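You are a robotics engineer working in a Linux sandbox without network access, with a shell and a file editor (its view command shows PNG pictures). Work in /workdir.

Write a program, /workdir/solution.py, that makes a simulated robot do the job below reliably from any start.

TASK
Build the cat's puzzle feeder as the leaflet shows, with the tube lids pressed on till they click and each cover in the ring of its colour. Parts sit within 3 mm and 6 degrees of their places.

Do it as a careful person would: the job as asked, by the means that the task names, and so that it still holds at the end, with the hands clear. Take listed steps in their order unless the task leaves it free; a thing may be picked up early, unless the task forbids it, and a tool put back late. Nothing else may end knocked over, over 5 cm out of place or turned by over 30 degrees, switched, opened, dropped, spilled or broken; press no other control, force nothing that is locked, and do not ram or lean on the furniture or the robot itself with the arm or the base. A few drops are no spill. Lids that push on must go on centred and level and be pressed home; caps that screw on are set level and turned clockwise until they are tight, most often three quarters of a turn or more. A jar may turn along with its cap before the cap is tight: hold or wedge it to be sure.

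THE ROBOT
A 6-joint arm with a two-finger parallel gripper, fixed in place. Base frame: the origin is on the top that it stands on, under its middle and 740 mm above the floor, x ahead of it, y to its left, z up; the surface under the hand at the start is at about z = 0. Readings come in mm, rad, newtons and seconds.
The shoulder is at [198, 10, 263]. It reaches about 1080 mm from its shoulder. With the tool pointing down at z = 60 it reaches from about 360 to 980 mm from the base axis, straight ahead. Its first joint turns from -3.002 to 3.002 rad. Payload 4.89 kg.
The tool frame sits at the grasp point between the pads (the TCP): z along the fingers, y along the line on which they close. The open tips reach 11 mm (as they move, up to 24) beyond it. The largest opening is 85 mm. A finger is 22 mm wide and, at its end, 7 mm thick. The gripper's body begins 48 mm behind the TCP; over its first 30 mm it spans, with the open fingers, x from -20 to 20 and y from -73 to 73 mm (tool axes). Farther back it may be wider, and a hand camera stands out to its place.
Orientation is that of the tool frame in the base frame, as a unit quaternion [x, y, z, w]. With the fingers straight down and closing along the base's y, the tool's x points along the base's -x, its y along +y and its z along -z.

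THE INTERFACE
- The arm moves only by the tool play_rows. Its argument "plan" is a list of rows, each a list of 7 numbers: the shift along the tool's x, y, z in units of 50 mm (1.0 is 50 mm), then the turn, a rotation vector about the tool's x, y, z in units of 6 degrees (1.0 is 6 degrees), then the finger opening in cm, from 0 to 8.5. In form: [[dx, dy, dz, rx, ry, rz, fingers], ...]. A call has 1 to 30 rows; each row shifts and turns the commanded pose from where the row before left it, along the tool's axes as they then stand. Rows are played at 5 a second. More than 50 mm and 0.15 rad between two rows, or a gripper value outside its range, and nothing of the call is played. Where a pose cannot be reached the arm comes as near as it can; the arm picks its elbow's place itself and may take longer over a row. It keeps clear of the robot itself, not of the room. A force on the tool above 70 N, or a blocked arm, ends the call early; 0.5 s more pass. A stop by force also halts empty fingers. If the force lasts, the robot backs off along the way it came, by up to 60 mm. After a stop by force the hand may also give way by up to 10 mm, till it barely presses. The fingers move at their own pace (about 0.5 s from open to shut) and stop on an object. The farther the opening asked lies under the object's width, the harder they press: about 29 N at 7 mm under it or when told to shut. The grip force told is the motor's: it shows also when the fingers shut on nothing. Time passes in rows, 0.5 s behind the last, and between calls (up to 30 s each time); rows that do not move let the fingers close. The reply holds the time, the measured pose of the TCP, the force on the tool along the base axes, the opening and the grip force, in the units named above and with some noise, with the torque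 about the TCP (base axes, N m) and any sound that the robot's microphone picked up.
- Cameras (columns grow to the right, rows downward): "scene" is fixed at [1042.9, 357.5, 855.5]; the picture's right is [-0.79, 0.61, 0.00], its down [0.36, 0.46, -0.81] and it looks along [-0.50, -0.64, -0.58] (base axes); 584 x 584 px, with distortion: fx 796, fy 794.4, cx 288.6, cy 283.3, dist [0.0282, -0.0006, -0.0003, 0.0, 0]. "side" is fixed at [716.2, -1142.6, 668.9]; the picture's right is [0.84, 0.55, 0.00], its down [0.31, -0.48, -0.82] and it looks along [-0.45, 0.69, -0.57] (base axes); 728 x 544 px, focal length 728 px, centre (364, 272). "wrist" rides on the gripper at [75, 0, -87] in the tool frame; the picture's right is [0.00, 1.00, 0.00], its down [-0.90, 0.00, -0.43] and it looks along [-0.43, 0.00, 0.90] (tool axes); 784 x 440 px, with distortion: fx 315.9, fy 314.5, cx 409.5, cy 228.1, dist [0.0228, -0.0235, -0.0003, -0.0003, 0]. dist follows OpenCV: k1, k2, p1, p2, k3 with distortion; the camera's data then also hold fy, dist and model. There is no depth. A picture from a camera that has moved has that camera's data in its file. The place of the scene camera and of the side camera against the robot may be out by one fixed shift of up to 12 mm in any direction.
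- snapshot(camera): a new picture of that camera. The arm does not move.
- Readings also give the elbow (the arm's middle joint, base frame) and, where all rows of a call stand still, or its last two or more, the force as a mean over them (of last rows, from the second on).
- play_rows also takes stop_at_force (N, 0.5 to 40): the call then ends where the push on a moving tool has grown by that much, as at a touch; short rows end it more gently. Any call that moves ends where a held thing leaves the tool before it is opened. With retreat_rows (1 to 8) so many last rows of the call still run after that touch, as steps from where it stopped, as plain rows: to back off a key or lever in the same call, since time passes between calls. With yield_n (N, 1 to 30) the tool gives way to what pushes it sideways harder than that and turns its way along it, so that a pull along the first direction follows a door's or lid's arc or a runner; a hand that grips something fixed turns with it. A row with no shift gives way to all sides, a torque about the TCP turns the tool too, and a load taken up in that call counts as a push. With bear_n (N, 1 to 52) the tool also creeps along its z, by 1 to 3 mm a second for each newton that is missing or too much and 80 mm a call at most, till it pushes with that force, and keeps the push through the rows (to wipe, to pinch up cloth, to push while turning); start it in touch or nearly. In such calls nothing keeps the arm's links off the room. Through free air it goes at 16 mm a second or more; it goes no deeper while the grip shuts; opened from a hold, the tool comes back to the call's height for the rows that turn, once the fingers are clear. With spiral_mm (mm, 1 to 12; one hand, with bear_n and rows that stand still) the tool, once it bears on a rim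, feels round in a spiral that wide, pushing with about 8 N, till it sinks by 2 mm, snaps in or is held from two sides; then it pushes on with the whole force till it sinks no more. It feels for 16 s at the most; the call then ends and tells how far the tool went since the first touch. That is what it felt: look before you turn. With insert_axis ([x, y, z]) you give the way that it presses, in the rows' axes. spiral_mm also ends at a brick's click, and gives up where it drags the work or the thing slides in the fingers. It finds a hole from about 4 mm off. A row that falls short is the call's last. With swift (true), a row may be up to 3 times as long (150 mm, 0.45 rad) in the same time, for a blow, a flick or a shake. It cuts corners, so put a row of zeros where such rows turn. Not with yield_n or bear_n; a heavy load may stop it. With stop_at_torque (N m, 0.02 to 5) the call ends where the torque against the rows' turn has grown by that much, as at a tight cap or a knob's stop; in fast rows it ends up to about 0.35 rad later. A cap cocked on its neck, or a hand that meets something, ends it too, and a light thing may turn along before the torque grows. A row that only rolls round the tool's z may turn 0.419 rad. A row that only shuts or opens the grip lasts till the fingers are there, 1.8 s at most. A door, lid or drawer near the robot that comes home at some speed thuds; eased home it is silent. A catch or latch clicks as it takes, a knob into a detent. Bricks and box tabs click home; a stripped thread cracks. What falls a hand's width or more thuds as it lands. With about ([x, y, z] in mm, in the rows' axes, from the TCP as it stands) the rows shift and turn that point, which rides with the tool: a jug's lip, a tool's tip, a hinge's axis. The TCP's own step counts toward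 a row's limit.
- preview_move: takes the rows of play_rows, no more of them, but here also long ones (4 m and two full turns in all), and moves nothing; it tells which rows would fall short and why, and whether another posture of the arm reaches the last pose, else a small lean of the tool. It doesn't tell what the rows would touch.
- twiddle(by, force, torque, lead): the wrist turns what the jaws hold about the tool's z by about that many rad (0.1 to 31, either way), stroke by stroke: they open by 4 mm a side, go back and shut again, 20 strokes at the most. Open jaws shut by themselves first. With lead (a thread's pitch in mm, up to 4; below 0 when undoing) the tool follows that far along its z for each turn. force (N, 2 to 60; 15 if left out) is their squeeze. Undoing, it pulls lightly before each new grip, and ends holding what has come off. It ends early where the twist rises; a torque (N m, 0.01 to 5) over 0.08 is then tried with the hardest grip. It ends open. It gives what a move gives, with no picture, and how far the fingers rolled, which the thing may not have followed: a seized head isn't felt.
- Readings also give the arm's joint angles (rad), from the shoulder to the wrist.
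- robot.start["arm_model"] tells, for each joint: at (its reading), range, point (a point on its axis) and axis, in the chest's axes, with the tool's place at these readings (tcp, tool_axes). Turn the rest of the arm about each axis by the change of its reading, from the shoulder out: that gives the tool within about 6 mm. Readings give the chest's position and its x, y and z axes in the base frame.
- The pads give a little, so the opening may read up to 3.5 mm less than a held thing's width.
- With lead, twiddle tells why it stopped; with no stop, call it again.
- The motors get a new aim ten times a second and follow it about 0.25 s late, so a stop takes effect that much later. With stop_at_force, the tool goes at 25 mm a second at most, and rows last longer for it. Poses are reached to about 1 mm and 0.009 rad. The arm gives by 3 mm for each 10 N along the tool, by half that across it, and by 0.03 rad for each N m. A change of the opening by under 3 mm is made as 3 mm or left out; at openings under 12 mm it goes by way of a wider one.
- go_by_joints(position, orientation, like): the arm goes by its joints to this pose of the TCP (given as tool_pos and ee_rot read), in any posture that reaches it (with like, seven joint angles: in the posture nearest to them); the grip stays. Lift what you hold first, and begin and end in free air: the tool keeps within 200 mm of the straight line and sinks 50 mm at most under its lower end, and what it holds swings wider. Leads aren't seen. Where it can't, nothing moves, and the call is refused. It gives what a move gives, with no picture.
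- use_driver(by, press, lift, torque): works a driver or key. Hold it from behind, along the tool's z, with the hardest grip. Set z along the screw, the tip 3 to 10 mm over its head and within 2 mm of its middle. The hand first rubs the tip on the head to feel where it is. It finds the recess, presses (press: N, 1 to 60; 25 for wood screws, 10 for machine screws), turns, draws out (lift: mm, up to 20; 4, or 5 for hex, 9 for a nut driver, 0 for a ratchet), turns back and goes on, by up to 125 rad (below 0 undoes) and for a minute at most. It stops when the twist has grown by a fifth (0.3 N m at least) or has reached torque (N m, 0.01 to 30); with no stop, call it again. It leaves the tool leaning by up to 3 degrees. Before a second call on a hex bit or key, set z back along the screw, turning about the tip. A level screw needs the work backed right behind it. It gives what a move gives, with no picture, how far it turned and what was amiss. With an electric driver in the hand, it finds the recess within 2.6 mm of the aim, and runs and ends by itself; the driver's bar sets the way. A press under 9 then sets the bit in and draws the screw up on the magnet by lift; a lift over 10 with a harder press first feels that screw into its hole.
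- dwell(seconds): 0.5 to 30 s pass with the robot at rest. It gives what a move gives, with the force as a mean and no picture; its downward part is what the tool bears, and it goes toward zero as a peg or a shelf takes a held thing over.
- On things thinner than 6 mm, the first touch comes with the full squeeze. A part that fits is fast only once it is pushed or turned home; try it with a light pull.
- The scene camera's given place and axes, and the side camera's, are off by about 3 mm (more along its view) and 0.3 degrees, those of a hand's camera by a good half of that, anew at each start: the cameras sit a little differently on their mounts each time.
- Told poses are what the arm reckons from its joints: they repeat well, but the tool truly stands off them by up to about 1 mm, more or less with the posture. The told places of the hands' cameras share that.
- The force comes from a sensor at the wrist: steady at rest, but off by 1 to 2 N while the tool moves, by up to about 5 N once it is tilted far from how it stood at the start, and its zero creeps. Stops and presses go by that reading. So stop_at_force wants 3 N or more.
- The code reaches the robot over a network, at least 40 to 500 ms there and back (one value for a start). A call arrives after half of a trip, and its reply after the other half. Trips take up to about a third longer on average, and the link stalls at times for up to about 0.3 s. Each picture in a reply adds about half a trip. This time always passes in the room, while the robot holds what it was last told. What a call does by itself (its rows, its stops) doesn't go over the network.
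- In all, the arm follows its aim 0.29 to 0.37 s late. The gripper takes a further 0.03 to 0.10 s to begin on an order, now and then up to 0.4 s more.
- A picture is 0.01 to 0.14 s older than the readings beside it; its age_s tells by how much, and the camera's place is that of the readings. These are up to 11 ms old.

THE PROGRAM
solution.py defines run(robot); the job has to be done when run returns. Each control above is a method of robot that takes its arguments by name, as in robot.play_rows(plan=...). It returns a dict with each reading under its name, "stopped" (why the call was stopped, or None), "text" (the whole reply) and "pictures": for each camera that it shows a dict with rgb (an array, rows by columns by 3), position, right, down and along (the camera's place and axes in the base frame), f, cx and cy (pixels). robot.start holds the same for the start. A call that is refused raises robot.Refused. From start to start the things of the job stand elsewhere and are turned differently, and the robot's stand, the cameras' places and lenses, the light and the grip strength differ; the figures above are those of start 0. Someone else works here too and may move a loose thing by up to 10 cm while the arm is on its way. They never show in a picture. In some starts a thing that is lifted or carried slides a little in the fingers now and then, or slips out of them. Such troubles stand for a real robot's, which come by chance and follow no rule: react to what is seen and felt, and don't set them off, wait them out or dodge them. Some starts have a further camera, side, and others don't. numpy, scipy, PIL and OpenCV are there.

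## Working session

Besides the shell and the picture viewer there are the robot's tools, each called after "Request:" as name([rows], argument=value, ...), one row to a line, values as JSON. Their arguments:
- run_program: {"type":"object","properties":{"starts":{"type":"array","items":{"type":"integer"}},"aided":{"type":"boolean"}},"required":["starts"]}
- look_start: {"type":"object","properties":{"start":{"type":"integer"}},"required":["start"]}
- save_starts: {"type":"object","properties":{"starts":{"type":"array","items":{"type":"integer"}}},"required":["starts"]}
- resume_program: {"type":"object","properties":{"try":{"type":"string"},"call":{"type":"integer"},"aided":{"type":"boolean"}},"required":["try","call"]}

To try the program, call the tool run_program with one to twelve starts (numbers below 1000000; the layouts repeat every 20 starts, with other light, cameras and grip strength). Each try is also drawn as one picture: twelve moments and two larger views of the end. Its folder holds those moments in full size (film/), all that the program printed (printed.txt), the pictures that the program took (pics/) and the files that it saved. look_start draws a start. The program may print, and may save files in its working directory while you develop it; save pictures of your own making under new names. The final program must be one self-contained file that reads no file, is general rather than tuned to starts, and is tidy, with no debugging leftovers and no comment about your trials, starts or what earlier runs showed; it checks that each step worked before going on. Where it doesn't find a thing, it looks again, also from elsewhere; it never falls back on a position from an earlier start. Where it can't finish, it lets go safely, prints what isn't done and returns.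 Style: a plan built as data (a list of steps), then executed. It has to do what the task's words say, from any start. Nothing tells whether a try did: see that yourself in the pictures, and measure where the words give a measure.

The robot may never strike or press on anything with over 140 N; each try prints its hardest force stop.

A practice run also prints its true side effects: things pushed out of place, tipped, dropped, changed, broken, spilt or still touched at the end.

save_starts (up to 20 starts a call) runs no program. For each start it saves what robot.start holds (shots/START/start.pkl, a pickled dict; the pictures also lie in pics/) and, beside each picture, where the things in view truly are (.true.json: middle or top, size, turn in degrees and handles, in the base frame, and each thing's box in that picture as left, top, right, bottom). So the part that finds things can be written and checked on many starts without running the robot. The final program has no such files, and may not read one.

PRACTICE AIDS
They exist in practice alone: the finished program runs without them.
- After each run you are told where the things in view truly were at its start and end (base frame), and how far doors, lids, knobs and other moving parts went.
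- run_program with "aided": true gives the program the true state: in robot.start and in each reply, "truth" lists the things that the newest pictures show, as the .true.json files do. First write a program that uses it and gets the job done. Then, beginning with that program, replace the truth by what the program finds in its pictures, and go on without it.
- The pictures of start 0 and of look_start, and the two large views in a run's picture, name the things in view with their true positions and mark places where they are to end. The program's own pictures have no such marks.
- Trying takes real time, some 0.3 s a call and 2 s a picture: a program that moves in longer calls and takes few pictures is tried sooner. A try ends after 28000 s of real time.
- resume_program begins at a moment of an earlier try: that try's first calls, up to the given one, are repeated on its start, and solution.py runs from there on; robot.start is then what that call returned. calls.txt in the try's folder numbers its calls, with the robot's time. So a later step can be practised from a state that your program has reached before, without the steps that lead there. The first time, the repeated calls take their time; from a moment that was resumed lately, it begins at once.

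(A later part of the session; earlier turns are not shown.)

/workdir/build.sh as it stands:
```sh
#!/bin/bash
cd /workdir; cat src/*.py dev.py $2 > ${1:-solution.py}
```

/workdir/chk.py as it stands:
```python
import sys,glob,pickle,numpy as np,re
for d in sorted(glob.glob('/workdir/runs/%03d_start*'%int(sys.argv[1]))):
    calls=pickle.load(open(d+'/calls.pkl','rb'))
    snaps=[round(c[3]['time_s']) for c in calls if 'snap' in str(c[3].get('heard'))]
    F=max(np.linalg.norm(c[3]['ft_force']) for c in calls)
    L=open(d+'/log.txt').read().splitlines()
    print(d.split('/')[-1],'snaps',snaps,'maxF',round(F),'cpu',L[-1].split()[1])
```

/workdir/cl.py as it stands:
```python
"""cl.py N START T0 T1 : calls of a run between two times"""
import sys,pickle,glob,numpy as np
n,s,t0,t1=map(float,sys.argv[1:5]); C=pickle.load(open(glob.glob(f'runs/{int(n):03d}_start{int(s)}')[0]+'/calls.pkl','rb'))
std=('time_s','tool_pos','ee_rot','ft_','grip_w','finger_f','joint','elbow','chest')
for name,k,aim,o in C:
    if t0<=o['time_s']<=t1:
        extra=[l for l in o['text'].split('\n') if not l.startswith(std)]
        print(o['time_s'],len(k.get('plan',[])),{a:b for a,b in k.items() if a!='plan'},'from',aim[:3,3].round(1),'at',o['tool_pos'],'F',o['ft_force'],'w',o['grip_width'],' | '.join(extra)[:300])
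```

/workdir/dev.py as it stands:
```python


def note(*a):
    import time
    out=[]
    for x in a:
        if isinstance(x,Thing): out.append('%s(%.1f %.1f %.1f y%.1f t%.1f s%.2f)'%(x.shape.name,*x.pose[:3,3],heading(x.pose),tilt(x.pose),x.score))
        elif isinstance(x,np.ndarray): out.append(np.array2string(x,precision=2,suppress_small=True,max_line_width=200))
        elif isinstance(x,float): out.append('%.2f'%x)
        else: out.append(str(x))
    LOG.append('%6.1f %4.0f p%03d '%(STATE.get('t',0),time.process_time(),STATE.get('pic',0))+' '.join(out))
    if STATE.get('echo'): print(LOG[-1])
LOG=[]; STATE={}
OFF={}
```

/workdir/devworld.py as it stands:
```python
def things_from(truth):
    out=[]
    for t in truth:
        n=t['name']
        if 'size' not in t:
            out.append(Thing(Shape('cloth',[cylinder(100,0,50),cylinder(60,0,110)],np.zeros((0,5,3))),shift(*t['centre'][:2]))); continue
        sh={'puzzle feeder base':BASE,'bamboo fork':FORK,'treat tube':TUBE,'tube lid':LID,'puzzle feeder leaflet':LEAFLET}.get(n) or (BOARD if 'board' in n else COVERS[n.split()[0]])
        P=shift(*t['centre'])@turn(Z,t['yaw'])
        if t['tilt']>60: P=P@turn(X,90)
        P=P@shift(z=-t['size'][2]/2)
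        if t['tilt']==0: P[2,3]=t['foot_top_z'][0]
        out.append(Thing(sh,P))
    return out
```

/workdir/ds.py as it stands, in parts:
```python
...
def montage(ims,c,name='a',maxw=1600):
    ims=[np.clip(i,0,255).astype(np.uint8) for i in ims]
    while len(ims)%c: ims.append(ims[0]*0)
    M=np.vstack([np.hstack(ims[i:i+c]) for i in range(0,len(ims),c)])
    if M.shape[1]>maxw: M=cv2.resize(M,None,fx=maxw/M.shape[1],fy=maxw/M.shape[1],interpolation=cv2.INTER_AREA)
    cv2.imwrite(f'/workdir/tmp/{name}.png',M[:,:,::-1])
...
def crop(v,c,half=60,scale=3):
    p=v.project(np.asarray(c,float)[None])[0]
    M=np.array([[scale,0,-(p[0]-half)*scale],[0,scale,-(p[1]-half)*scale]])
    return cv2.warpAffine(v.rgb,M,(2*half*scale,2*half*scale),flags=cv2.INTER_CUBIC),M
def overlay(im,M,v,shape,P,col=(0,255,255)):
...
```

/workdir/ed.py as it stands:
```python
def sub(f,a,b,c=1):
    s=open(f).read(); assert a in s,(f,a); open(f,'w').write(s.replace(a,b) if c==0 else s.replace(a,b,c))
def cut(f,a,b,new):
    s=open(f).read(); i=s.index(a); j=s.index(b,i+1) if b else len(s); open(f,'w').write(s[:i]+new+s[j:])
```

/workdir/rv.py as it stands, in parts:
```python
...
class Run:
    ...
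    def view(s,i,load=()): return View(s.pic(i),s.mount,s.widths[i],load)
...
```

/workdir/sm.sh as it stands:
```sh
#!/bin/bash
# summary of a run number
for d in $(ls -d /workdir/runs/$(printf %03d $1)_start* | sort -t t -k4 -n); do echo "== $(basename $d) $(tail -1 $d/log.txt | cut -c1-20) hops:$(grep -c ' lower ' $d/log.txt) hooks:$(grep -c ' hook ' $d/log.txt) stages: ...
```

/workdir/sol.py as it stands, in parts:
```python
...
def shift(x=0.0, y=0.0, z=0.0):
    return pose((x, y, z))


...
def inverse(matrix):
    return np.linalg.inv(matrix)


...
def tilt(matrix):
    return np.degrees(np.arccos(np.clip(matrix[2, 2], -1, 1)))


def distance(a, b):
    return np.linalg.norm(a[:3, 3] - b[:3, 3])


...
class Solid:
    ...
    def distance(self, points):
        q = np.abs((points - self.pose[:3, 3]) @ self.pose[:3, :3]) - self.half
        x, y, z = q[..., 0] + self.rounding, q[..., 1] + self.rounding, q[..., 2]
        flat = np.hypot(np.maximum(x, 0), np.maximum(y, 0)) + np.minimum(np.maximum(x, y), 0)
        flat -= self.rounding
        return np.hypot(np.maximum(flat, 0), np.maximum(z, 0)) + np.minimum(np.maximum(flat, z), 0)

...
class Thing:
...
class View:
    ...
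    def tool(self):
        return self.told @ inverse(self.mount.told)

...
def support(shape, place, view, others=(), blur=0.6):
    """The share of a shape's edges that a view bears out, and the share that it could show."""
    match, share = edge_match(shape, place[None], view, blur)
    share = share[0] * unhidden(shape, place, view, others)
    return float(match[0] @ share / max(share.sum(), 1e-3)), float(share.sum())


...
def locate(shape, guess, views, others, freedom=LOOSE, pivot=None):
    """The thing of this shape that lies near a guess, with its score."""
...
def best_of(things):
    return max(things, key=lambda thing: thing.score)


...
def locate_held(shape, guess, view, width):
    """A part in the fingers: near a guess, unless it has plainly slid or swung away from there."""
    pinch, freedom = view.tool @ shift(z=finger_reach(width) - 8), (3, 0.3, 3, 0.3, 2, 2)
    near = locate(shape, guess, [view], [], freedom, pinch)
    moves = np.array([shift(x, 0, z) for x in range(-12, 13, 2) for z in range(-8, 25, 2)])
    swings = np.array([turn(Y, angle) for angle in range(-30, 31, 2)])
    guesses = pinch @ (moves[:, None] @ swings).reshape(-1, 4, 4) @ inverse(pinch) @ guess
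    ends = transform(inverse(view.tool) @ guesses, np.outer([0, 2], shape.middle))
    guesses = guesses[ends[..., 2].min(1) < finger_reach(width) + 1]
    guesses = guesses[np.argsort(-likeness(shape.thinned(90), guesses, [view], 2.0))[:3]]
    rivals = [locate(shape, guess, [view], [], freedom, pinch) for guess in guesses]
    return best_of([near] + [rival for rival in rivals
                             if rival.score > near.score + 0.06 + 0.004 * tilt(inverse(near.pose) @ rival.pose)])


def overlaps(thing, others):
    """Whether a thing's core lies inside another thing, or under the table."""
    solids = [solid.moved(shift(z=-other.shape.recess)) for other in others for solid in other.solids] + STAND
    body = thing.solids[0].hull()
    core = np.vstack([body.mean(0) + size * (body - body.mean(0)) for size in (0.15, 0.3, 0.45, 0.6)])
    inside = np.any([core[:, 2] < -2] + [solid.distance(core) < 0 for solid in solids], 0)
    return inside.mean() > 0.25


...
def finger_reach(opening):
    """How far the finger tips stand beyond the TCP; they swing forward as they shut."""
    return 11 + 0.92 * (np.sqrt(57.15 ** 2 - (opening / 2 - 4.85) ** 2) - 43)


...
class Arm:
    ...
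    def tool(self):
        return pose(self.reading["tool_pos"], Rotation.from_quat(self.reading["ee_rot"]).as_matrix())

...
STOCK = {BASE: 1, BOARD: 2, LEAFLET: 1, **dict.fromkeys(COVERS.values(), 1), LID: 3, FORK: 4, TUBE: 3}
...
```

Request:
run_program(starts=[110,111,112,113,115,116,117,118], aided=true)

```text
start 110: the program ran to its end; ended at 872 s after 426 calls; force stops 0; side effects: none; picture: runs/028_start110/film.png
truly, at the start (base frame, mm): puzzle feeder base middle [345.0, -550.0, 12.0], turned 90.0 degrees; bamboo fork middle [175.0, -691.0, 58.0], turned -14.0 degrees; bamboo fork middle [319.0, -865.0, 64.0], turned 87.0 degrees; bamboo fork middle [321.0, -805.0, 64.0], turned 87.0 degrees; bamboo fork middle [484.0, -660.0, 58.0], turned -93.0 degrees; treat tube middle [307.0, -353.0, 45.0], turned 90.0 degrees; treat tube middle [307.0, -265.0, 45.0], turned 90.0 degrees; treat tube middle [136.0, -271.0, 39.0], turned 115.0 degrees; blue well cover middle [195.0, -822.0, 20.0], turned -97.0 degrees; red well cover middle [408.0, -754.0, 26.0], turned 87.0 degrees; green well cover middle [140.0, -975.0, 20.0], turned 37.0 degrees; tube lid middle [494.0, -312.0, 7.0], turned 92.0 degrees; tube lid middle [369.0, -371.0, 19.0], turned -36.0 degrees; tube lid middle [361.0, -143.0, 19.0], turned 119.0 degrees; feeder tube board middle [345.0, -265.0, 6.0], turned 90.0 degrees; teal t-shirt middle [293.0, 29.0, 34.0], its own corners (two of the hem, then the upper outer ends) [[293.0, 98.0, 2.0], [293.0, 41.0, 1.0], [199.0, 0.0, 1.0], [375.0, 88.0, 5.0]], the middle of its top edge [288.0, -62.0, 2.0], 21% lying open
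truly, at the end (base frame, mm): puzzle feeder base middle [345.0, -550.0, 12.0], turned 90.0 degrees; bamboo fork middle [305.0, -643.0, 64.0], turned -90.0 degrees; bamboo fork middle [305.0, -519.0, 64.0], turned 90.0 degrees; bamboo fork middle [305.0, -581.0, 64.0], turned 90.0 degrees; bamboo fork middle [305.0, -457.0, 64.0], turned -89.0 degrees; treat tube middle [306.0, -612.0, 93.0], turned 90.0 degrees; treat tube middle [305.0, -550.0, 93.0], turned 90.0 degrees; treat tube middle [305.0, -488.0, 93.0], turned -90.0 degrees; blue well cover middle [387.0, -628.0, 37.0], turned -140.0 degrees; red well cover middle [387.0, -550.0, 37.0], turned 88.0 degrees; green well cover middle [388.0, -472.0, 37.0], turned 21.0 degrees; tube lid middle [305.0, -550.0, 128.0], turned 136.0 degrees; tube lid middle [306.0, -612.0, 128.0], turned 24.0 degrees; tube lid middle [305.0, -488.0, 128.0], turned 166.0 degrees; feeder tube board middle [345.0, -265.0, 6.0], turned 90.0 degrees
the fork slipped out

start 111: the program ran to its end; ended at 900 s after 488 calls; force stops 0; side effects: none; picture: runs/028_start111/film.png
truly, at the start (base frame, mm): puzzle feeder base middle [353.0, -500.0, 12.0], turned 96.0 degrees; bamboo fork middle [582.0, -899.0, 58.0], turned 180.0 degrees; bamboo fork middle [305.0, -815.0, 64.0], turned 90.0 degrees; bamboo fork middle [305.0, -755.0, 64.0], turned 90.0 degrees; bamboo fork middle [499.0, -606.0, 58.0], turned -164.0 degrees; treat tube middle [307.0, -303.0, 45.0], turned 90.0 degrees; treat tube middle [307.0, -215.0, 45.0], turned 90.0 degrees; treat tube middle [467.0, -23.0, 39.0], turned 75.0 degrees; blue well cover middle [389.0, -785.0, 26.0], turned 90.0 degrees; red well cover middle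 [389.0, -700.0, 26.0], turned 90.0 degrees; green well cover middle [493.0, -927.0, 20.0], turned -88.0 degrees; tube lid middle [389.0, -295.0, 19.0], turned 90.0 degrees; tube lid middle [509.0, -255.0, 7.0], turned -37.0 degrees; tube lid middle [169.0, -151.0, 7.0], turned -56.0 degrees; feeder tube board middle [345.0, -215.0, 6.0], turned 90.0 degrees
truly, at the end (base frame, mm): puzzle feeder base middle [353.0, -500.0, 12.0], turned 96.0 degrees; bamboo fork middle [304.0, -411.0, 64.0], turned 96.0 degrees; bamboo fork middle [310.0, -473.0, 64.0], turned 96.0 degrees; bamboo fork middle [322.0, -596.0, 64.0], turned 96.0 degrees; bamboo fork middle [316.0, -535.0, 64.0], turned 96.0 degrees; treat tube middle [319.0, -565.0, 93.0], turned 96.0 degrees; treat tube middle [313.0, -503.0, 93.0], turned 96.0 degrees; treat tube middle [307.0, -441.0, 93.0], turned 96.0 degrees; blue well cover middle [401.0, -573.0, 37.0], turned 64.0 degrees; red well cover middle [395.0, -496.0, 37.0], turned 100.0 degrees; green well cover middle [388.0, -418.0, 37.0], turned 10.0 degrees; tube lid middle [319.0, -565.0, 128.0], turned 141.0 degrees; tube lid middle [313.0, -503.0, 128.0], turned -2.0 degrees; tube lid middle [307.0, -441.0, 128.0], turned 69.0 degrees; feeder tube board middle [345.0, -215.0, 6.0], turned 90.0 degrees
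the green cover has slid in the fingers
the green cover has slid in the fingers

start 112: the program ran to its end; ended at 842 s after 441 calls; force stops 0; side effects: none; picture: runs/028_start112/film.png
truly, at the start (base frame, mm): puzzle feeder base middle [360.0, -492.0, 12.0], turned 90.0 degrees; bamboo fork middle [179.0, -610.0, 58.0], turned -133.0 degrees; bamboo fork middle [305.0, -815.0, 64.0], turned 90.0 degrees; bamboo fork middle [305.0, -755.0, 64.0], turned 90.0 degrees; bamboo fork middle [246.0, -607.0, 58.0], turned -29.0 degrees; treat tube middle [328.0, -272.0, 45.0], turned 91.0 degrees; treat tube middle [326.0, -184.0, 45.0], turned 91.0 degrees; treat tube middle [213.0, -349.0, 39.0], turned 73.0 degrees; blue well cover middle [112.0, -805.0, 20.0], turned 56.0 degrees; red well cover middle [389.0, -700.0, 26.0], turned 90.0 degrees; green well cover middle [277.0, -984.0, 20.0], turned -126.0 degrees; tube lid middle [411.0, -195.0, 19.0], turned -125.0 degrees; tube lid middle [530.0, -360.0, 7.0], turned -154.0 degrees; tube lid middle [199.0, -44.0, 7.0], turned -172.0 degrees; puzzle feeder leaflet middle [31.0, -530.0, 133.0], turned 93.0 degrees
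truly, at the end (base frame, mm): puzzle feeder base middle [360.0, -492.0, 12.0], turned 90.0 degrees; bamboo fork middle [320.0, -523.0, 64.0], turned -90.0 degrees; bamboo fork middle [319.0, -399.0, 64.0], turned 90.0 degrees; bamboo fork middle [320.0, -461.0, 64.0], turned 90.0 degrees; bamboo fork middle [321.0, -585.0, 64.0], turned -89.0 degrees; treat tube middle [320.0, -492.0, 93.0], turned 91.0 degrees; treat tube middle [320.0, -431.0, 93.0], turned 91.0 degrees; treat tube middle [320.0, -553.0, 93.0], turned 90.0 degrees; blue well cover middle [404.0, -569.0, 37.0], turned 85.0 degrees; red well cover middle [402.0, -492.0, 37.0], turned 90.0 degrees; green well cover middle [402.0, -413.0, 37.0], turned -173.0 degrees; tube lid middle [320.0, -492.0, 128.0], turned -79.0 degrees; tube lid middle [320.0, -553.0, 128.0], turned -109.0 degrees; tube lid middle [320.0, -431.0, 128.0], turned -139.0 degrees
a pose is out of reach
the fingers did not shut on the lid
the blue cover is not where it was seen

start 113: the program ran to its end; ended at 1018 s after 495 calls; force stops 0; side effects: none; picture: runs/028_start113/film.png
truly, at the start (base frame, mm): puzzle feeder base middle [345.0, -500.0, 12.0], turned 90.0 degrees; bamboo fork middle [214.0, -543.0, 58.0], turned -111.0 degrees; bamboo fork middle [305.0, -815.0, 64.0], turned 90.0 degrees; bamboo fork middle [305.0, -755.0, 64.0], turned 90.0 degrees; bamboo fork middle [483.0, -884.0, 58.0], turned -141.0 degrees; treat tube middle [478.0, -385.0, 39.0], turned -106.0 degrees; treat tube middle [307.0, -215.0, 45.0], turned 90.0 degrees; treat tube middle [307.0, -127.0, 45.0], turned 90.0 degrees; blue well cover middle [231.0, -917.0, 22.0], turned 136.0 degrees; red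 well cover middle [389.0, -700.0, 26.0], turned 90.0 degrees; green well cover middle [543.0, -560.0, 20.0], turned 141.0 degrees; tube lid middle [489.0, -267.0, 7.0], turned -57.0 degrees; tube lid middle [441.0, -179.0, 16.0], turned 128.0 degrees; tube lid middle [172.0, -180.0, 7.0], turned -24.0 degrees; feeder tube board middle [345.0, -215.0, 6.0], turned 90.0 degrees; puzzle feeder leaflet middle [42.0, -483.0, 133.0], turned 85.0 degrees
truly, at the end (base frame, mm): puzzle feeder base middle [345.0, -500.0, 12.0], turned 90.0 degrees; bamboo fork middle [305.0, -593.0, 64.0], turned -90.0 degrees; bamboo fork middle [305.0, -469.0, 64.0], turned 90.0 degrees; bamboo fork middle [305.0, -531.0, 64.0], turned 90.0 degrees; bamboo fork middle [305.0, -407.0, 64.0], turned -90.0 degrees; treat tube middle [305.0, -563.0, 93.0], turned -90.0 degrees; treat tube middle [305.0, -439.0, 93.0], turned -90.0 degrees; treat tube middle [306.0, -500.0, 93.0], turned 90.0 degrees; blue well cover middle [387.0, -578.0, 37.0], turned 124.0 degrees; red well cover middle [387.0, -499.0, 37.0], turned 61.0 degrees; green well cover middle [387.0, -422.0, 37.0], turned 78.0 degrees; tube lid middle [305.0, -563.0, 128.0], turned -12.0 degrees; tube lid middle [305.0, -439.0, 128.0], turned 165.0 degrees; tube lid middle [306.0, -500.0, 128.0], turned -18.0 degrees; feeder tube board middle [345.0, -215.0, 6.0], turned 90.0 degrees
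the tube slipped out
the tube slipped out
the lid slipped out

start 115: the program ran to its end; ended at 805 s after 388 calls; force stops 0; side effects: none; picture: runs/028_start115/film.png
truly, at the start (base frame, mm): puzzle feeder base middle [333.0, -445.0, 12.0], turned 88.0 degrees; bamboo fork middle [475.0, -897.0, 58.0], turned -111.0 degrees; bamboo fork middle [305.0, -765.0, 64.0], turned 90.0 degrees; bamboo fork middle [305.0, -705.0, 64.0], turned 90.0 degrees; bamboo fork middle [193.0, -582.0, 58.0], turned -175.0 degrees; treat tube middle [485.0, -225.0, 39.0], turned 65.0 degrees; treat tube middle [307.0, -165.0, 45.0], turned 90.0 degrees; treat tube middle [439.0, -9.0, 39.0], turned -51.0 degrees; blue well cover middle [176.0, -791.0, 20.0], turned -137.0 degrees; red well cover middle [389.0, -650.0, 26.0], turned 90.0 degrees; green well cover middle [530.0, -701.0, 20.0], turned 93.0 degrees; tube lid middle [330.0, -277.0, 19.0], turned -90.0 degrees; tube lid middle [417.0, -145.0, 19.0], turned 170.0 degrees; tube lid middle [346.0, -24.0, 15.0], turned -7.0 degrees; puzzle feeder leaflet middle [47.0, -453.0, 133.0], turned 90.0 degrees
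truly, at the end (base frame, mm): puzzle feeder base middle [333.0, -445.0, 12.0], turned 88.0 degrees; bamboo fork middle [296.0, -351.0, 64.0], turned -92.0 degrees; bamboo fork middle [294.0, -413.0, 64.0], turned 87.0 degrees; bamboo fork middle [292.0, -475.0, 64.0], turned 88.0 degrees; bamboo fork middle [290.0, -537.0, 64.0], turned -93.0 degrees; treat tube middle [292.0, -444.0, 93.0], turned 88.0 degrees; treat tube middle [290.0, -505.0, 93.0], turned 88.0 degrees; treat tube middle [295.0, -382.0, 93.0], turned -92.0 degrees; blue well cover middle [372.0, -525.0, 37.0], turned 30.0 degrees; red well cover middle [375.0, -447.0, 37.0], turned 89.0 degrees; green well cover middle [378.0, -368.0, 37.0], turned 88.0 degrees; tube lid middle [290.0, -505.0, 128.0], turned -123.0 degrees; tube lid middle [292.0, -444.0, 128.0], turned -163.0 degrees; tube lid middle [295.0, -382.0, 128.0], turned -12.0 degrees; feeder fork board middle [345.0, -735.0, 6.0], turned 90.0 degrees

start 116: the program ran to its end; ended at 919 s after 406 calls; force stops 0; side effects: none; picture: runs/028_start116/film.png
truly, at the start (base frame, mm): puzzle feeder base middle [380.0, -541.0, 12.0], turned 91.0 degrees; bamboo fork middle [155.0, -847.0, 58.0], turned -38.0 degrees; bamboo fork middle [313.0, -860.0, 64.0], turned 92.0 degrees; bamboo fork middle [311.0, -800.0, 64.0], turned 92.0 degrees; bamboo fork middle [492.0, -741.0, 58.0], turned 175.0 degrees; treat tube middle [307.0, -338.0, 45.0], turned 88.0 degrees; treat tube middle [310.0, -250.0, 45.0], turned 88.0 degrees; treat tube middle [239.0, -201.0, 39.0], turned -37.0 degrees; blue well cover middle [195.0, -675.0, 20.0], turned 38.0 degrees; red well cover middle [393.0, -742.0, 26.0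], turned 92.0 degrees; green well cover middle [160.0, -930.0, 20.0], turned -20.0 degrees; tube lid middle [395.0, -232.0, 19.0], turned -48.0 degrees; tube lid middle [516.0, -357.0, 7.0], turned 164.0 degrees; tube lid middle [395.0, -110.0, 14.0], turned 38.0 degrees; feeder tube board middle [348.0, -251.0, 6.0], turned 88.0 degrees; teal t-shirt middle [293.0, 29.0, 34.0], its own corners (two of the hem, then the upper outer ends) [[293.0, 98.0, 2.0], [293.0, 41.0, 1.0], [199.0, 0.0, 1.0], [375.0, 88.0, 5.0]], the middle of its top edge [288.0, -62.0, 2.0], 21% lying open
truly, at the end (base frame, mm): puzzle feeder base middle [380.0, -541.0, 12.0], turned 91.0 degrees; bamboo fork middle [340.0, -448.0, 64.0], turned -89.0 degrees; bamboo fork middle [340.0, -511.0, 64.0], turned 91.0 degrees; bamboo fork middle [342.0, -635.0, 64.0], turned 91.0 degrees; bamboo fork middle [341.0, -573.0, 64.0], turned 91.0 degrees; treat tube middle [341.0, -603.0, 93.0], turned 91.0 degrees; treat tube middle [340.0, -541.0, 93.0], turned 91.0 degrees; treat tube middle [340.0, -479.0, 93.0], turned 90.0 degrees; blue well cover middle [423.0, -619.0, 37.0], turned 10.0 degrees; red well cover middle [422.0, -540.0, 37.0], turned 93.0 degrees; green well cover middle [422.0, -461.0, 37.0], turned 10.0 degrees; tube lid middle [340.0, -541.0, 128.0], turned 89.0 degrees; tube lid middle [341.0, -603.0, 128.0], turned -150.0 degrees; tube lid middle [340.0, -479.0, 128.0], turned 55.0 degrees; feeder tube board middle [348.0, -251.0, 6.0], turned 88.0 degrees
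the fingers did not shut on the lid

start 117: the program ran to its end; ended at 969 s after 461 calls; force stops 0; side effects: none; picture: runs/028_start117/film.png
truly, at the start (base frame, mm): puzzle feeder base middle [316.0, -552.0, 12.0], turned 101.0 degrees; bamboo fork middle [171.0, -875.0, 58.0], turned 72.0 degrees; bamboo fork middle [305.0, -865.0, 64.0], turned 90.0 degrees; bamboo fork middle [305.0, -805.0, 64.0], turned 90.0 degrees; bamboo fork middle [139.0, -931.0, 58.0], turned -119.0 degrees; treat tube middle [325.0, -320.0, 45.0], turned 90.0 degrees; treat tube middle [324.0, -232.0, 45.0], turned 90.0 degrees; treat tube middle [192.0, -252.0, 19.0], turned -131.0 degrees; blue well cover middle [503.0, -767.0, 20.0], turned -109.0 degrees; red well cover middle [389.0, -750.0, 26.0], turned 90.0 degrees; green well cover middle [535.0, -913.0, 20.0], turned 156.0 degrees; tube lid middle [485.0, -416.0, 7.0], turned 145.0 degrees; tube lid middle [400.0, -294.0, 19.0], turned -84.0 degrees; tube lid middle [432.0, -82.0, 13.0], turned 134.0 degrees; puzzle feeder leaflet middle [48.0, -573.0, 133.0], turned 98.0 degrees; feeder tube board middle [362.0, -232.0, 6.0], turned 90.0 degrees
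truly, at the end (base frame, mm): puzzle feeder base middle [316.0, -552.0, 12.0], turned 101.0 degrees; bamboo fork middle [270.0, -529.0, 64.0], turned 101.0 degrees; bamboo fork middle [282.0, -590.0, 64.0], turned 101.0 degrees; bamboo fork middle [294.0, -650.0, 64.0], turned 101.0 degrees; bamboo fork middle [259.0, -468.0, 64.0], turned -79.0 degrees; treat tube middle [288.0, -620.0, 93.0], turned -80.0 degrees; treat tube middle [276.0, -559.0, 93.0], turned 101.0 degrees; treat tube middle [265.0, -499.0, 93.0], turned 100.0 degrees; blue well cover middle [372.0, -621.0, 37.0], turned -97.0 degrees; red well cover middle [358.0, -544.0, 37.0], turned 87.0 degrees; green well cover middle [342.0, -468.0, 37.0], turned 121.0 degrees; tube lid middle [288.0, -620.0, 128.0], turned -86.0 degrees; tube lid middle [276.0, -559.0, 128.0], turned -44.0 degrees; tube lid middle [265.0, -499.0, 128.0], turned 145.0 degrees; feeder tube board middle [362.0, -232.0, 6.0], turned 90.0 degrees
the tube is not where it was seen
the lid is not where it was seen

start 118: the program ran to its end; ended at 915 s after 495 calls; force stops 0; side effects: none; picture: runs/028_start118/film.png
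truly, at the start (base frame, mm): puzzle feeder base middle [360.0, -548.0, 12.0], turned 95.0 degrees; bamboo fork middle [175.0, -842.0, 58.0], turned -178.0 degrees; bamboo fork middle [305.0, -865.0, 64.0], turned 90.0 degrees; bamboo fork middle [305.0, -805.0, 64.0], turned 90.0 degrees; bamboo fork middle [473.0, -967.0, 58.0], turned 84.0 degrees; treat tube middle [334.0, -323.0, 45.0], turned 88.0 degrees; treat tube middle [337.0, -235.0, 45.0], turned 88.0 degrees; treat tube middle [263.0, -210.0, 39.0], turned -15.0 degrees; blue well cover middle [212.0, -645.0, 20.0], turned -14.0 degrees; red well cover middle [389.0, -750.0, 26.0], turned 90.0 degrees; green well cover middle [203.0, -994.0, 20.0], turned -92.0 degrees; tube lid middle [471.0, -297.0, 15.0], turned 154.0 degrees; tube lid middle [389.0, -339.0, 19.0], turned -174.0 degrees; tube lid middle [458.0, -167.0, 19.0], turned 42.0 degrees; puzzle feeder leaflet middle [41.0, -529.0, 133.0], turned 90.0 degrees; feeder tube board middle [375.0, -236.0, 6.0], turned 88.0 degrees
truly, at the end (base frame, mm): puzzle feeder base middle [360.0, -548.0, 12.0], turned 95.0 degrees; bamboo fork middle [318.0, -521.0, 64.0], turned -85.0 degrees; bamboo fork middle [323.0, -583.0, 64.0], turned 95.0 degrees; bamboo fork middle [328.0, -645.0, 64.0], turned 96.0 degrees; bamboo fork middle [312.0, -459.0, 64.0], turned 94.0 degrees; treat tube middle [326.0, -614.0, 93.0], turned 95.0 degrees; treat tube middle [321.0, -552.0, 93.0], turned 95.0 degrees; treat tube middle [315.0, -491.0, 93.0], turned 95.0 degrees; blue well cover middle [409.0, -622.0, 37.0], turned 7.0 degrees; red well cover middle [402.0, -546.0, 37.0], turned 17.0 degrees; green well cover middle [395.0, -467.0, 37.0], turned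 -121.0 degrees; tube lid middle [321.0, -552.0, 128.0], turned -108.0 degrees; tube lid middle [326.0, -614.0, 128.0], turned -124.0 degrees; tube lid middle [315.0, -491.0, 128.0], turned 79.0 degrees; feeder tube board middle [375.0, -236.0, 6.0], turned 88.0 degrees
the red cover slipped out
```

```bash
cd /workdir; ./sm.sh 28; python3 chk.py 28; cp -r src tmp/src_028
```

```text
== 028_start110  872.2  125 p123 END hops:10 hooks:3 stages:2
 165.0   68 p025 TROUBLE the fork slipped out
== 028_start111  900.2  128 p138 END hops:10 hooks:6 stages:5
 670.2  111 p101 in hand 0.35 SLID [  9.52   0.07 -10.53] [-0.1   1.86  0.13]
 672.8  111 p101 TROUBLE the green cover has slid in the fingers
 672.8  111 p102 in hand 0.33 SLID [-0.01  0.03 -0.67] [-0.15  0.61 -1.16]
 675.7  112 p103 in hand 0.38 SLID [-0.08 -0.15 -0.63] [-0.21  0.44 -2.16]
 712.3  114 p108 in hand 0.50 SLID [11.7   0.12 -7.42] [0.25 1.89 0.2 ]
 715.2  114 p108 TROUBLE the green cover has slid in the fingers
 715.2  114 p109 in hand 0.42 SLID [-0.89  0.08  0.36] [0.41 0.46 0.29]
== 028_start112  841.8  127 p133 END hops:11 hooks:3 stages:1
   3.0    1 p000 TROUBLE a pose is out of reach
 580.0  107 p094 TROUBLE the fingers did not shut on the lid
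 747.1  120 p120 TROUBLE the blue cover is not where it was seen
== 028_start113 1017.5  159 p148 END hops:10 hooks:5 stages:5
 333.5   85 p053 HEARD thud
 333.5   85 p053 TROUBLE the tube slipped out
 396.7  103 p062 TROUBLE the tube slipped out
 689.4  137 p101 HEARD thud
 689.4  137 p101 TROUBLE the lid slipped out
== 028_start115  804.7  109 p113 END hops:11 hooks:3 stages:1
== 028_start116  919.3  121 p119 END hops:10 hooks:3 stages:1
 543.5   97 p073 TROUBLE the fingers did not shut on the lid
== 028_start117  968.9  230 p136 END hops:10 hooks:3 stages:2
 361.5  153 p052 TROUBLE the tube is not where it was seen
 590.1  203 p083 TROUBLE the lid is not where it was seen
== 028_start118  914.9  129 p135 END hops:14 hooks:3 stages:4
 194.8   72 p031 in hand 0.63 SLID [ 1.47 -0.63 19.03] [ 0.46  0.08 -1.05]
 201.5   72 p032 in hand 0.78 SLID [ 1.63 -0.72 18.77] [ 0.87 -0.03 -0.45]
 716.6  113 p106 TROUBLE the red cover slipped out
028_start110 snaps [574, 634, 694] maxF 19 cpu 125
028_start111 snaps [471, 533, 632] maxF 12 cpu 128
028_start112 snaps [471, 524, 641] maxF 14 cpu 127
028_start113 snaps [620, 758, 826] maxF 15 cpu 159
028_start115 snaps [472, 530, 624] maxF 14 cpu 109
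028_start116 snaps [511, 626, 728] maxF 16 cpu 121
028_start117 snaps [664, 720, 806] maxF 16 cpu 230
028_start118 snaps [506, 590, 645] maxF 15 cpu 129
```

```bash
cd /workdir; awk '$1>655 && $1<765' runs/028_start111/log.txt | cut -c1-170; echo; head -8 runs/028_start112/log.txt | cut -c1-200; python3 cl.py 28 112 0 8 | cut -c1-260; cat rv.py | head -60
```

```text
 656.7  110 p099 in hand 0.34  [ 0.36 -0.09 -0.51] [-0.06 -0.01 -1.04]
 663.5  111 p100 in hand 0.34  [ 0.07 -0.11 -0.77] [-0.1   0.57 -1.84]
 663.5  111 p100 measure base(353.0 -499.3 -0.0 y95.8 t0.1 s0.82) base(353.3 -499.7 -0.0 y95.8 t0.1 s0.41) 1
 670.2  111 p101 in hand 0.35 SLID [  9.52   0.07 -10.53] [-0.1   1.86  0.13]
 670.2  111 p101 measure base(353.3 -499.7 -0.0 y95.8 t0.1 s0.41) base(353.5 -500.3 -0.0 y95.9 t0.1 s0.28) 1
 670.2  111 p101 confirms 0.77 0.11
 672.8  111 p101 TROUBLE the green cover has slid in the fingers
 672.8  111 p101 STEP green cover 2
 672.8  111 p102 in hand 0.33 SLID [-0.01  0.03 -0.67] [-0.15  0.61 -1.16]
 672.8  111 p102 stage at [ 540. -420.    0.] 0.00
 675.7  112 p103 in hand 0.38 SLID [-0.08 -0.15 -0.63] [-0.21  0.44 -2.16]
 681.5  112 p103 set down 0.25
 691.9  113 p105 measure green cover(539.9 -419.8 0.0 y-179.7 t0.0 s0.80) green cover(539.4 -419.3 0.8 y-179.7 t0.0 s0.80) 2
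 691.9  113 p105 confirms 0.78 1.00
 691.9  113 p105 grip green cover(539.4 -419.3 0.8 y-179.7 t0.0 s0.80) lean 0.00 rel 0.00 hold [ 0.    0.   46.89]
 698.1  113 p105 closed 17.60 [0.3  2.08 0.59]
 699.9  113 p106 in hand 0.45  [-0.9  -0.08  0.48] [ 0.13  0.32 -0.1 ]
 705.6  113 p107 in hand 0.39  [-1.25  0.02  0.77] [ 0.26  1.02 -0.12]
 705.6  114 p107 measure base(353.3 -499.7 -0.0 y95.8 t0.1 s0.41) base(353.1 -499.4 -0.0 y95.8 t0.1 s0.57) 1
 712.3  114 p108 in hand 0.50 SLID [11.7   0.12 -7.42] [0.25 1.89 0.2 ]
 712.3  114 p108 measure base(353.1 -499.4 -0.0 y95.8 t0.1 s0.57) base(352.9 -499.9 -0.0 y95.8 t0.1 s0.34) 1
 712.3  114 p108 confirms 0.86 0.27
 715.2  114 p108 TROUBLE the green cover has slid in the fingers
 715.2  114 p108 STEP green cover 3
 715.2  114 p109 in hand 0.42 SLID [-0.89  0.08  0.36] [0.41 0.46 0.29]
 715.2  114 p109 stage at [ 540. -420.    0.] 0.00
 719.1  115 p110 in hand 0.44 SLID [-0.95  0.08  0.54] [0.53 0.47 0.26]
 725.0  115 p110 set down 0.26
 735.2  116 p112 measure green cover(540.1 -420.5 0.0 y105.0 t0.0 s0.80) green cover(540.2 -420.1 0.2 y105.0 t0.0 s0.81) 2
 735.2  116 p112 confirms 0.85 1.00
 735.2  116 p112 grip green cover(540.2 -420.1 0.2 y105.0 t0.0 s0.81) lean 0.00 rel 0.00 hold [ 0.    0.   46.89]
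 741.4  116 p112 closed 17.60 [-0.69 -0.06 -0.06]
 743.1  116 p113 in hand 0.42  [-0.4   0.26  0.14] [0.02 0.25 0.03]
 747.0  116 p114 in hand 0.43  [-0.47  0.29  0.13] [0.05 0.29 0.02]
 747.0  117 p114 measure base(353.1 -499.4 -0.0 y95.8 t0.1 s0.57) base(353.1 -499.6 -0.0 y95.8 t0.1 s0.50) 1
 753.7  117 p115 in hand 0.43  [-0.45  0.29  0.21] [ 0.09  0.45 -0.07]
 753.7  117 p115 measure base(353.1 -499.6 -0.0 y95.8 t0.1 s0.50) base(353.3 -499.9 -0.0 y95.8 t0.1 s0.37) 1
 753.7  117 p115 confirms 0.82 0.39
 757.5  117 p115 lower [0. 0.] [ 0.74 -0.48 -0.19] [-2.2 -0.5  0.9]
 764.4  117 p117 measure base(353.1 -499.6 -0.0 y95.8 t0.1 s0.50) base(353.1 -499.7 -0.0 y95.8 t0.1 s0.81) 2
 764.4  118 p117 measure green cover(387.6 -418.1 17.1 y95.7 t0.0 s0.81) green cover(387.5 -417.5 16.6 y95.7 t0.0 s0.80) 2
 764.4  118 p117 in seat green cover [ 0.36 -0.59 -0.57] 0.01 0.00
 764.4  118 p117 STEP red cover 1

   3.0    1 p000 TROUBLE a pose is out of reach
  43.3    9 p009 found base base(360.8 -491.3 -0.1 y90.5 t0.0 s0.80)
  43.3   11 p009 found board board(345.8 -784.3 -0.4 y90.0 t0.0 s0.76) board(364.0 -182.7 -0.1 y91.4 t0.0 s0.74)
  43.3   28 p009 found leaflet leaflet(32.3 -528.5 4.3 y93.4 t0.0 s0.57)
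  43.3   30 p009 found green cover green cover(277.6 -983.4 -0.5 y0.1 t0.7 s0.69)
  43.3   32 p009 found red cover red cover(390.0 -699.7 6.2 y-0.3 t0.2 s0.78)
  43.3   34 p009 found blue cover blue cover(113.1 -804.7 -0.0 y-0.0 t0.4 s0.75)
  43.3   40 p009 found lid lid(411.2 -194.7 12.6 y-0.2 t0.0 s0.83) lid(531.1 -359.5 0.3 y0.0 t0.0 s0.80) lid(200.0 -42.9 0.0 y-0.0 t0.0 s0.79)
1.7 5 {} from [  57.2 -431.1  247.4] at [57.4, -430.8, 370.0] F [0.0, -0.2, -0.4] w 85.2 
3.0 27 {} from [  57.2 -431.1  370. ] at [57.7, -431.8, 455.4] F [-0.1, -0.7, 0.2] w 85.2 out of reach, approached as far as the arm can: row 3 (row 3: the arm would meet the robot's body; short by 4.0 mm and 0.0 rad)
from ds import *
import json,re,os
def run_dir(n,s): return glob.glob(f'/workdir/runs/{n:03d}_start{s}')[0]
def pic_of(f):
    j=json.load(open(f[:-4]+'.json')); j=j.get('camera',j) if isinstance(j.get('camera'),dict) else j
    j['rgb']=cv2.imread(f)[:,:,::-1]; return j
class Run:
    def __init__(s,n,st):
        s.d=run_dir(n,st); s.files=sorted(glob.glob(s.d+'/pics/*_wrist.png'),key=lambda f:int(os.path.basename(f).split('_')[0]))
        s.widths=[85]+pickle.load(open(s.d+'/widths.pkl','rb'))
        s.state=[None]+pickle.load(open(s.d+'/state.pkl','rb')) if os.path.exists(s.d+'/state.pkl') else None
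        from common import load
        if s.state: s.mount=Mount(*s.state[-1]['mount'])
        else:
            st0=load(st); tool=pose(st0['tool_pos'],Rotation.from_quat(st0['ee_rot']).as_matrix())
            s.mount=Mount(inverse(tool)@camera_pose(pic_of(s.files[0])))
            l=[l for l in open(s.d+'/log.txt') if ' mount ' in l][0]
            a,b=[np.array(x.split(),float) for x in re.findall(r'\[(.*?)\]',l)]
            s.mount.error=twist(np.r_[a,np.radians(b)])
            s.mount.balance=balance([s.view(i) for i in range(1,10)])
        if s.state:
            s.mount.told=pose(CAMERA_PLACE,s.mount.told[:3,:3])
            s.gap=np.median([(s.state[p]['tool']@s.mount.told)[:3,3]-json.load(open(s.files[p][:-4]+'.json')).get('position') for p in range(1,min(len(s.state),40))],0)
    def pic(s,i):
        p=pic_of(s.files[i]); p['position']=p['position']+s.gap; return p
    def view(s,i,load=()): return View(s.pic(i),s.mount,s.widths[i],load)
    def things(s,i):
        sh={x.name:x for x in STOCK}
        return [Thing(sh.get(n) or Shape('cloth',[Solid(*x) for x in so],np.zeros(0)),p,sc,pl) for n,p,sc,pl,so in s.state[i]['things']]
```

```bash
cd /workdir; cat ds.py | head -60; ./build.sh sol.py
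```

```text
import pickle, glob, numpy as np, cv2
def dataset(s):
    f=sorted(glob.glob(f'/workdir/runs/*_start{s}/data.pkl'))[0]
    return pickle.load(open(f,'rb'))
STARTS=[1,2,5,7,9,10,12,13,17]
def montage(ims,c,name='a',maxw=1600):
    ims=[np.clip(i,0,255).astype(np.uint8) for i in ims]
    while len(ims)%c: ims.append(ims[0]*0)
    M=np.vstack([np.hstack(ims[i:i+c]) for i in range(0,len(ims),c)])
    if M.shape[1]>maxw: M=cv2.resize(M,None,fx=maxw/M.shape[1],fy=maxw/M.shape[1],interpolation=cv2.INTER_AREA)
    cv2.imwrite(f'/workdir/tmp/{name}.png',M[:,:,::-1])
import sol
from sol import *
exec(open('/workdir/devworld.py').read())
def views_of(D,mount=None):
    st=D['start']
    if mount is None:
        tool=pose(st['tool_pos'],Rotation.from_quat(st['ee_rot']).as_matrix())
        mount=Mount(inverse(tool)@camera_pose(st["pictures"]["wrist"]))
    V=[]
    for l in D['log']:
        v=View(l['pic'],mount,l['last']['grip_width']); v.tag=l['tag']; V.append(v)
    return V,mount
def crop(v,c,half=60,scale=3):
    p=v.project(np.asarray(c,float)[None])[0]
    M=np.array([[scale,0,-(p[0]-half)*scale],[0,scale,-(p[1]-half)*scale]])
    return cv2.warpAffine(v.rgb,M,(2*half*scale,2*half*scale),flags=cv2.INTER_CUBIC),M
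def overlay(im,M,v,shape,P,col=(0,255,255)):
    eye=transform(inverse(P),v.camera[None,:3,3])
    pts,al,seen=shape.outline(eye)
    px=v.project(transform(P,pts[0][seen[0]]))
    px=px@M[:,:2].T+M[:,2]
    im=np.clip(im,0,255).astype(np.uint8).copy()
    for x,y in px:
        if 0<=x<im.shape[1] and 0<=y<im.shape[0]: cv2.circle(im,(int(x*16),int(y*16)),14,col,-1,cv2.LINE_AA,4)
    return im
np.set_printoptions(precision=2,suppress=True,linewidth=170)
def calibrated(s):
    D=dataset(s); V,m=views_of(D); T=things_from(D['truth'])
    b=[t for t in T if t.shape is BASE][0]
    others=[x for t in T if t is not b for x in t.solids]
    b.pose=fit(BASE,b.pose,V,(10,10,.1,.05,.05,5),others,reaches=(5,4,3,3,2,2,1.5,1.5,1.5),mount=m)
    return D,V,m,T
def middle(t):
    c=transform(t.pose,t.shape.hull); return (c.max(0)+c.min(0))/2
```

```bash
cd /workdir; export OMP_NUM_THREADS=1 OPENBLAS_NUM_THREADS=1; cat > t52.py <<'EOF'
from rv import *
R=Run(28,111); ims=[]
for i in (99,100,101,107,108,115):
    v=R.view(i); n,h=R.state[i]['hold']; sh={x.name:x for x in STOCK}[n]
    g=v.tool@h
    f=locate_held(sh,g,v,17.7)
    pinch, freedom = v.tool @ shift(z=finger_reach(17.7) - 8), (3, 0.3, 3, 0.3, 2, 2)
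    near=locate(sh,g,[v],[],freedom,pinch)
    print(i,round(near.score,2),round(f.score,2),support(sh,near.pose,v),support(sh,f.pose,v))
    im,M=crop(v,Thing(sh,g).middle,75,3)
    im=overlay(im,M,v,sh,near.pose); im=overlay(im,M,v,sh,f.pose,(255,0,255)); ims.append(im)
montage(ims,3)
EOF
python3 t52.py
```

```text
99 0.34 0.34 (0.7117605805397034, 0.5413221120834351) (0.7117605805397034, 0.5413221120834351)
100 0.34 0.34 (0.7017146348953247, 0.5262378454208374) (0.7017146348953247, 0.5262378454208374)
101 0.26 0.35 (0.5425767302513123, 0.5106778144836426) (0.7012317180633545, 0.5684421062469482)
107 0.39 0.39 (0.6343972682952881, 0.7640224695205688) (0.6343972682952881, 0.7640224695205688)
108 0.37 0.5 (0.5991019010543823, 0.7591390609741211) (0.6009835600852966, 0.7582070827484131)
115 0.43 0.43 (0.6068689227104187, 0.7556978464126587) (0.6068689227104187, 0.7556978464126587)
```

View /workdir/tmp/a.png

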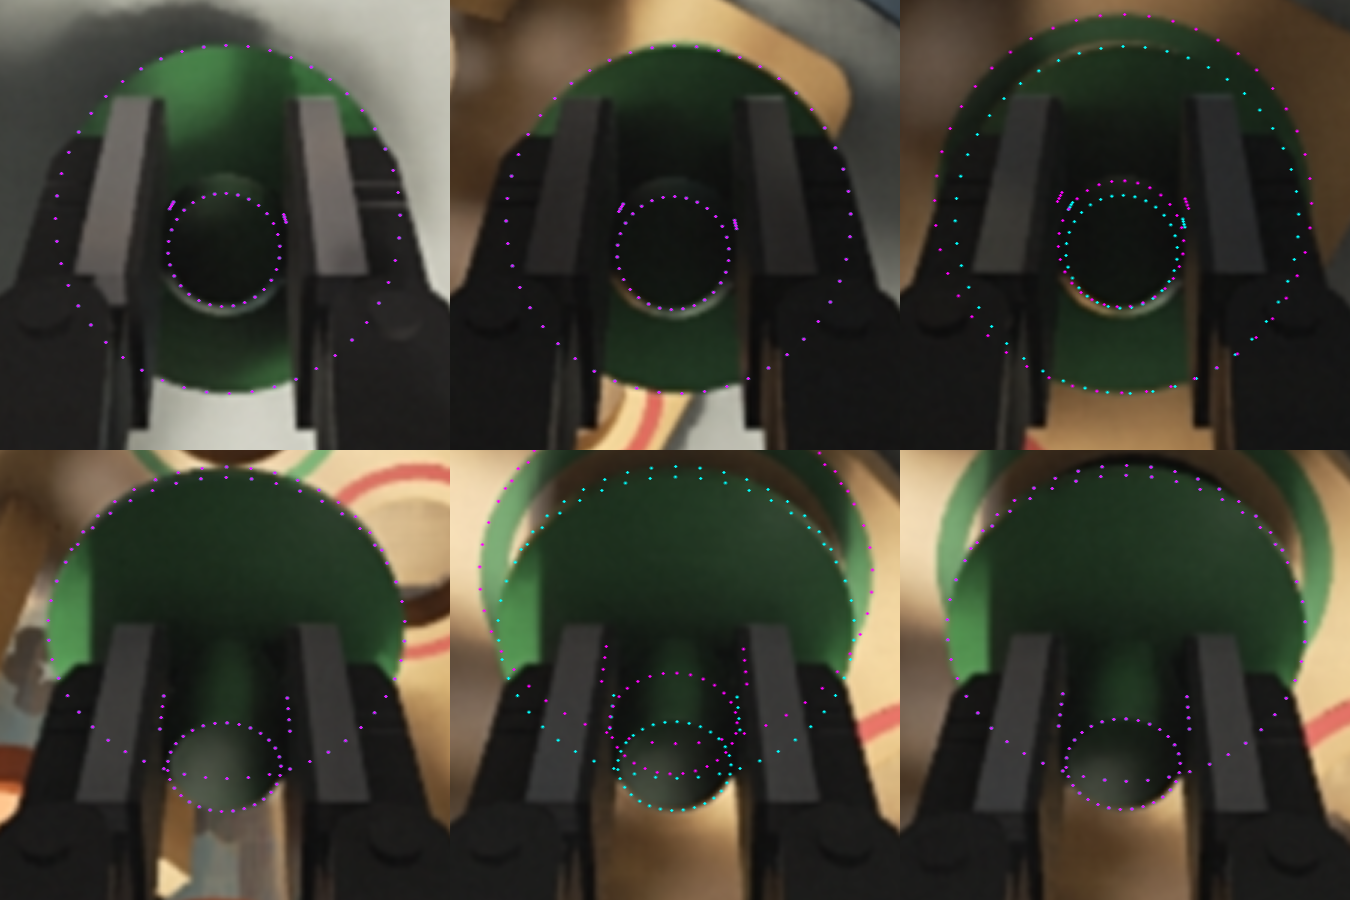

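```bash
cd /workdir; export OMP_NUM_THREADS=1 OPENBLAS_NUM_THREADS=1; cat > tmp/e.py <<'EOF'
from ed import *
f='src/45_find.py'
sub(f,'''    """A part in the fingers: near a guess, unless it has plainly slid or swung away from there."""
''','''    """A part in the fingers: near a guess, unless it has plainly slid or swung away from there.

    A move toward the camera needs more proof, as a ring behind a cover looks just like that.
    """
''')
cut(f,"    rivals = [locate(shape, guess, [view], [], freedom, pinch) for guess in guesses]","def overlaps","""    choices = [near]
    for rival in (locate(shape, guess, [view], [], freedom, pinch) for guess in guesses):
        nearer = distance(view.camera, pinch) - distance(view.camera, rival.pose @ inverse(near.pose) @ pinch)
        if rival.score > near.score + 0.06 + 0.004 * tilt(inverse(near.pose) @ rival.pose) + 0.012 * max(nearer, 0):
            choices.append(rival)
    return best_of(choices)


""")
EOF
PYTHONPATH=. python3 tmp/e.py; ./build.sh sol.py; python3 t52.py; awk '$1>700 && $1<800' runs/028_start118/log.txt | cut -c1-150 | head -30; grep -c . runs/028_start118/log.txt; grep " lower " runs/028_start118/log.txt | cut -c1-120
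```

```text
99 0.34 0.34 (0.7117605805397034, 0.5413221120834351) (0.7117605805397034, 0.5413221120834351)
100 0.34 0.34 (0.7017146348953247, 0.5262378454208374) (0.7017146348953247, 0.5262378454208374)
101 0.26 0.26 (0.5425767302513123, 0.5106778144836426) (0.5425767302513123, 0.5106778144836426)
107 0.39 0.39 (0.6343972682952881, 0.7640224695205688) (0.6343972682952881, 0.7640224695205688)
108 0.37 0.37 (0.5991019010543823, 0.7591390609741211) (0.5991019010543823, 0.7591390609741211)
115 0.43 0.43 (0.6068689227104187, 0.7556978464126587) (0.6068689227104187, 0.7556978464126587)
 705.9  112 p105 measure red cover(388.3 -750.1 6.2 y-0.0 t0.0 s0.79) red cover(389.0 -750.1 6.7 y-0.0 t0.0 s0.87) 2
 705.9  112 p105 confirms 0.89 1.00
 705.9  112 p105 grip red cover(389.0 -750.1 6.7 y-0.0 t0.0 s0.87) lean 0.00 rel 0.00 hold [ 0.    0.   46.89]
 712.6  112 p105 closed 17.60 [ 0.59  0.32 -0.29]
 714.4  112 p106 in hand 0.63  [-0.29 -0.51  0.83] [0.02 0.45 0.06]
 716.6  113 p106 STOPPED stopped in row 7: the held thing left the tool; the commanded pose is now the measured one [ 393.1 -696.2  137. ]
 716.6  113 p106 TROUBLE the red cover slipped out
 739.8  114 p110 measure base(360.6 -548.8 -0.0 y95.4 t0.1 s0.83) base(359.2 -549.4 -0.0 y95.4 t0.1 s0.83) 4
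 739.8  114 p110 measure board(344.9 -835.9 0.6 y90.0 t0.0 s0.80) board(345.8 -835.6 0.6 y90.4 t0.0 s0.80) 4
 739.8  114 p110 measure blue cover(212.2 -645.9 -0.4 y0.3 t0.7 s0.80) blue cover(211.5 -646.6 -0.1 y0.3 t0.0 s0.79) 3
 739.8  115 p110 found red cover red cover(381.5 -698.3 7.6 y0.1 t22.3 s0.63)
 739.8  116 p110 measure lid(326.2 -615.0 122.1 y50.6 t0.0 s0.70) lid(325.7 -615.0 121.5 y50.6 t0.0 s0.69) 2
 739.8  116 p110 in seat lid 1 [-0.4  -0.63 -0.51] 0.00 0.00
 739.8  116 p110 measure lid(320.2 -552.9 121.9 y95.4 t0.0 s0.73) lid(319.9 -552.3 121.3 y95.4 t0.0 s0.78) 2
 739.8  116 p110 in seat lid 2 [ 0.54 -0.74 -0.62] 0.00 0.00
 739.8  116 p110 measure lid(313.9 -491.6 121.8 y36.2 t0.0 s0.73) lid(313.8 -491.8 121.2 y36.2 t0.0 s0.82) 2
 739.8  116 p110 in seat lid 3 [-0.61 -0.38 -0.6 ] 0.00 0.00
 739.8  116 p110 measure green cover(393.6 -468.1 16.9 y-24.5 t0.0 s0.77) green cover(393.7 -467.7 17.2 y-24.5 t0.0 s0.57) 2
 739.8  116 p110 in seat green cover [ 0.01 -0.1   0.33] 0.00 0.00
 739.8  116 p110 STEP red cover 2
 750.6  117 p112 measure red cover(381.5 -698.3 7.6 y0.1 t22.3 s0.63) red cover(381.0 -701.4 10.6 y-0.2 t28.9 s0.75) 2
 750.6  117 p112 confirms 0.83 0.75
 750.6  117 p112 grip red cover(381.0 -701.4 10.6 y-0.2 t28.9 s0.75) lean 1.19 rel 30.00 hold [-16.    0.   46.6]
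 757.0  117 p112 closed 17.60 [-0.03 -0.35  0.88]
 758.7  118 p113 in hand 0.38  [-0.25 -0.1  -0.65] [0.01 1.14 0.09]
 758.7  118 p113 stage at [ 560. -660.    0.] 0.00
 762.1  118 p114 in hand 0.41  [-0.62 -0.12 -0.59] [0.01 1.84 0.03]
 768.0  118 p114 set down 1.10
 778.6  119 p116 measure red cover(560.0 -659.7 0.0 y-29.7 t0.0 s0.75) red cover(560.4 -659.1 0.7 y-29.7 t0.0 s0.83) 2
 778.6  119 p116 confirms 0.80 1.00
323
 130.7   68 p020 lower [0. 0.] [-0.06  0.41  0.45] [0.1 1.1 0.7]
 171.9   70 p026 lower [0. 0.] [-0.07  0.41  0.53] [0.7 0.7 0.8]
 241.5   75 p037 lower [0. 0.] [ 1.38  0.19 16.02] [-0.6  0.3 -1.1]
 324.9   79 p048 lower [0. 0.] [-0.74  0.52  0.49] [0.4 0.  0.7]
 368.0   84 p055 lower [0. 0.] [ 0.89 -0.84  0.44] [0.5 0.  0.8]
 409.1   89 p062 lower [0. 0.] [-0.05 -0.42  0.35] [ 0.6  0.1 -0.1]
 452.1   94 p069 lower [0. 0.] [-0.29 -0.22  1.02] [0.5 0.4 0.4]
 689.8  110 p101 lower [0. 0.] [-0.2  -0.23  0.36] [-0.5 -0.3  1.7]
 802.2  120 p119 lower [0. 0.] [-0.17 -0.69  0.1 ] [0.6 0.1 0.1]
 842.7  124 p126 lower [0. 0.] [0.12 0.35 5.48] [1.2 0.9 0.1]
 852.0  124 p127 lower [1.3 0. ] [-0.27 -0.17  6.72] [-0.4  0.5  0.5]
 857.4  125 p128 lower [-1.3  0. ] [0.5  0.88 6.18] [ 0.2  0.  -0.4]
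 863.0  125 p129 lower [0.  1.3] [0.29 0.63 7.18] [ 1.3 -0.1  0.2]
 869.1  126 p130 lower [ 0.  -1.3] [-0.64 -0.48  1.91] [ 1.3 -0.8 -0.2]
```

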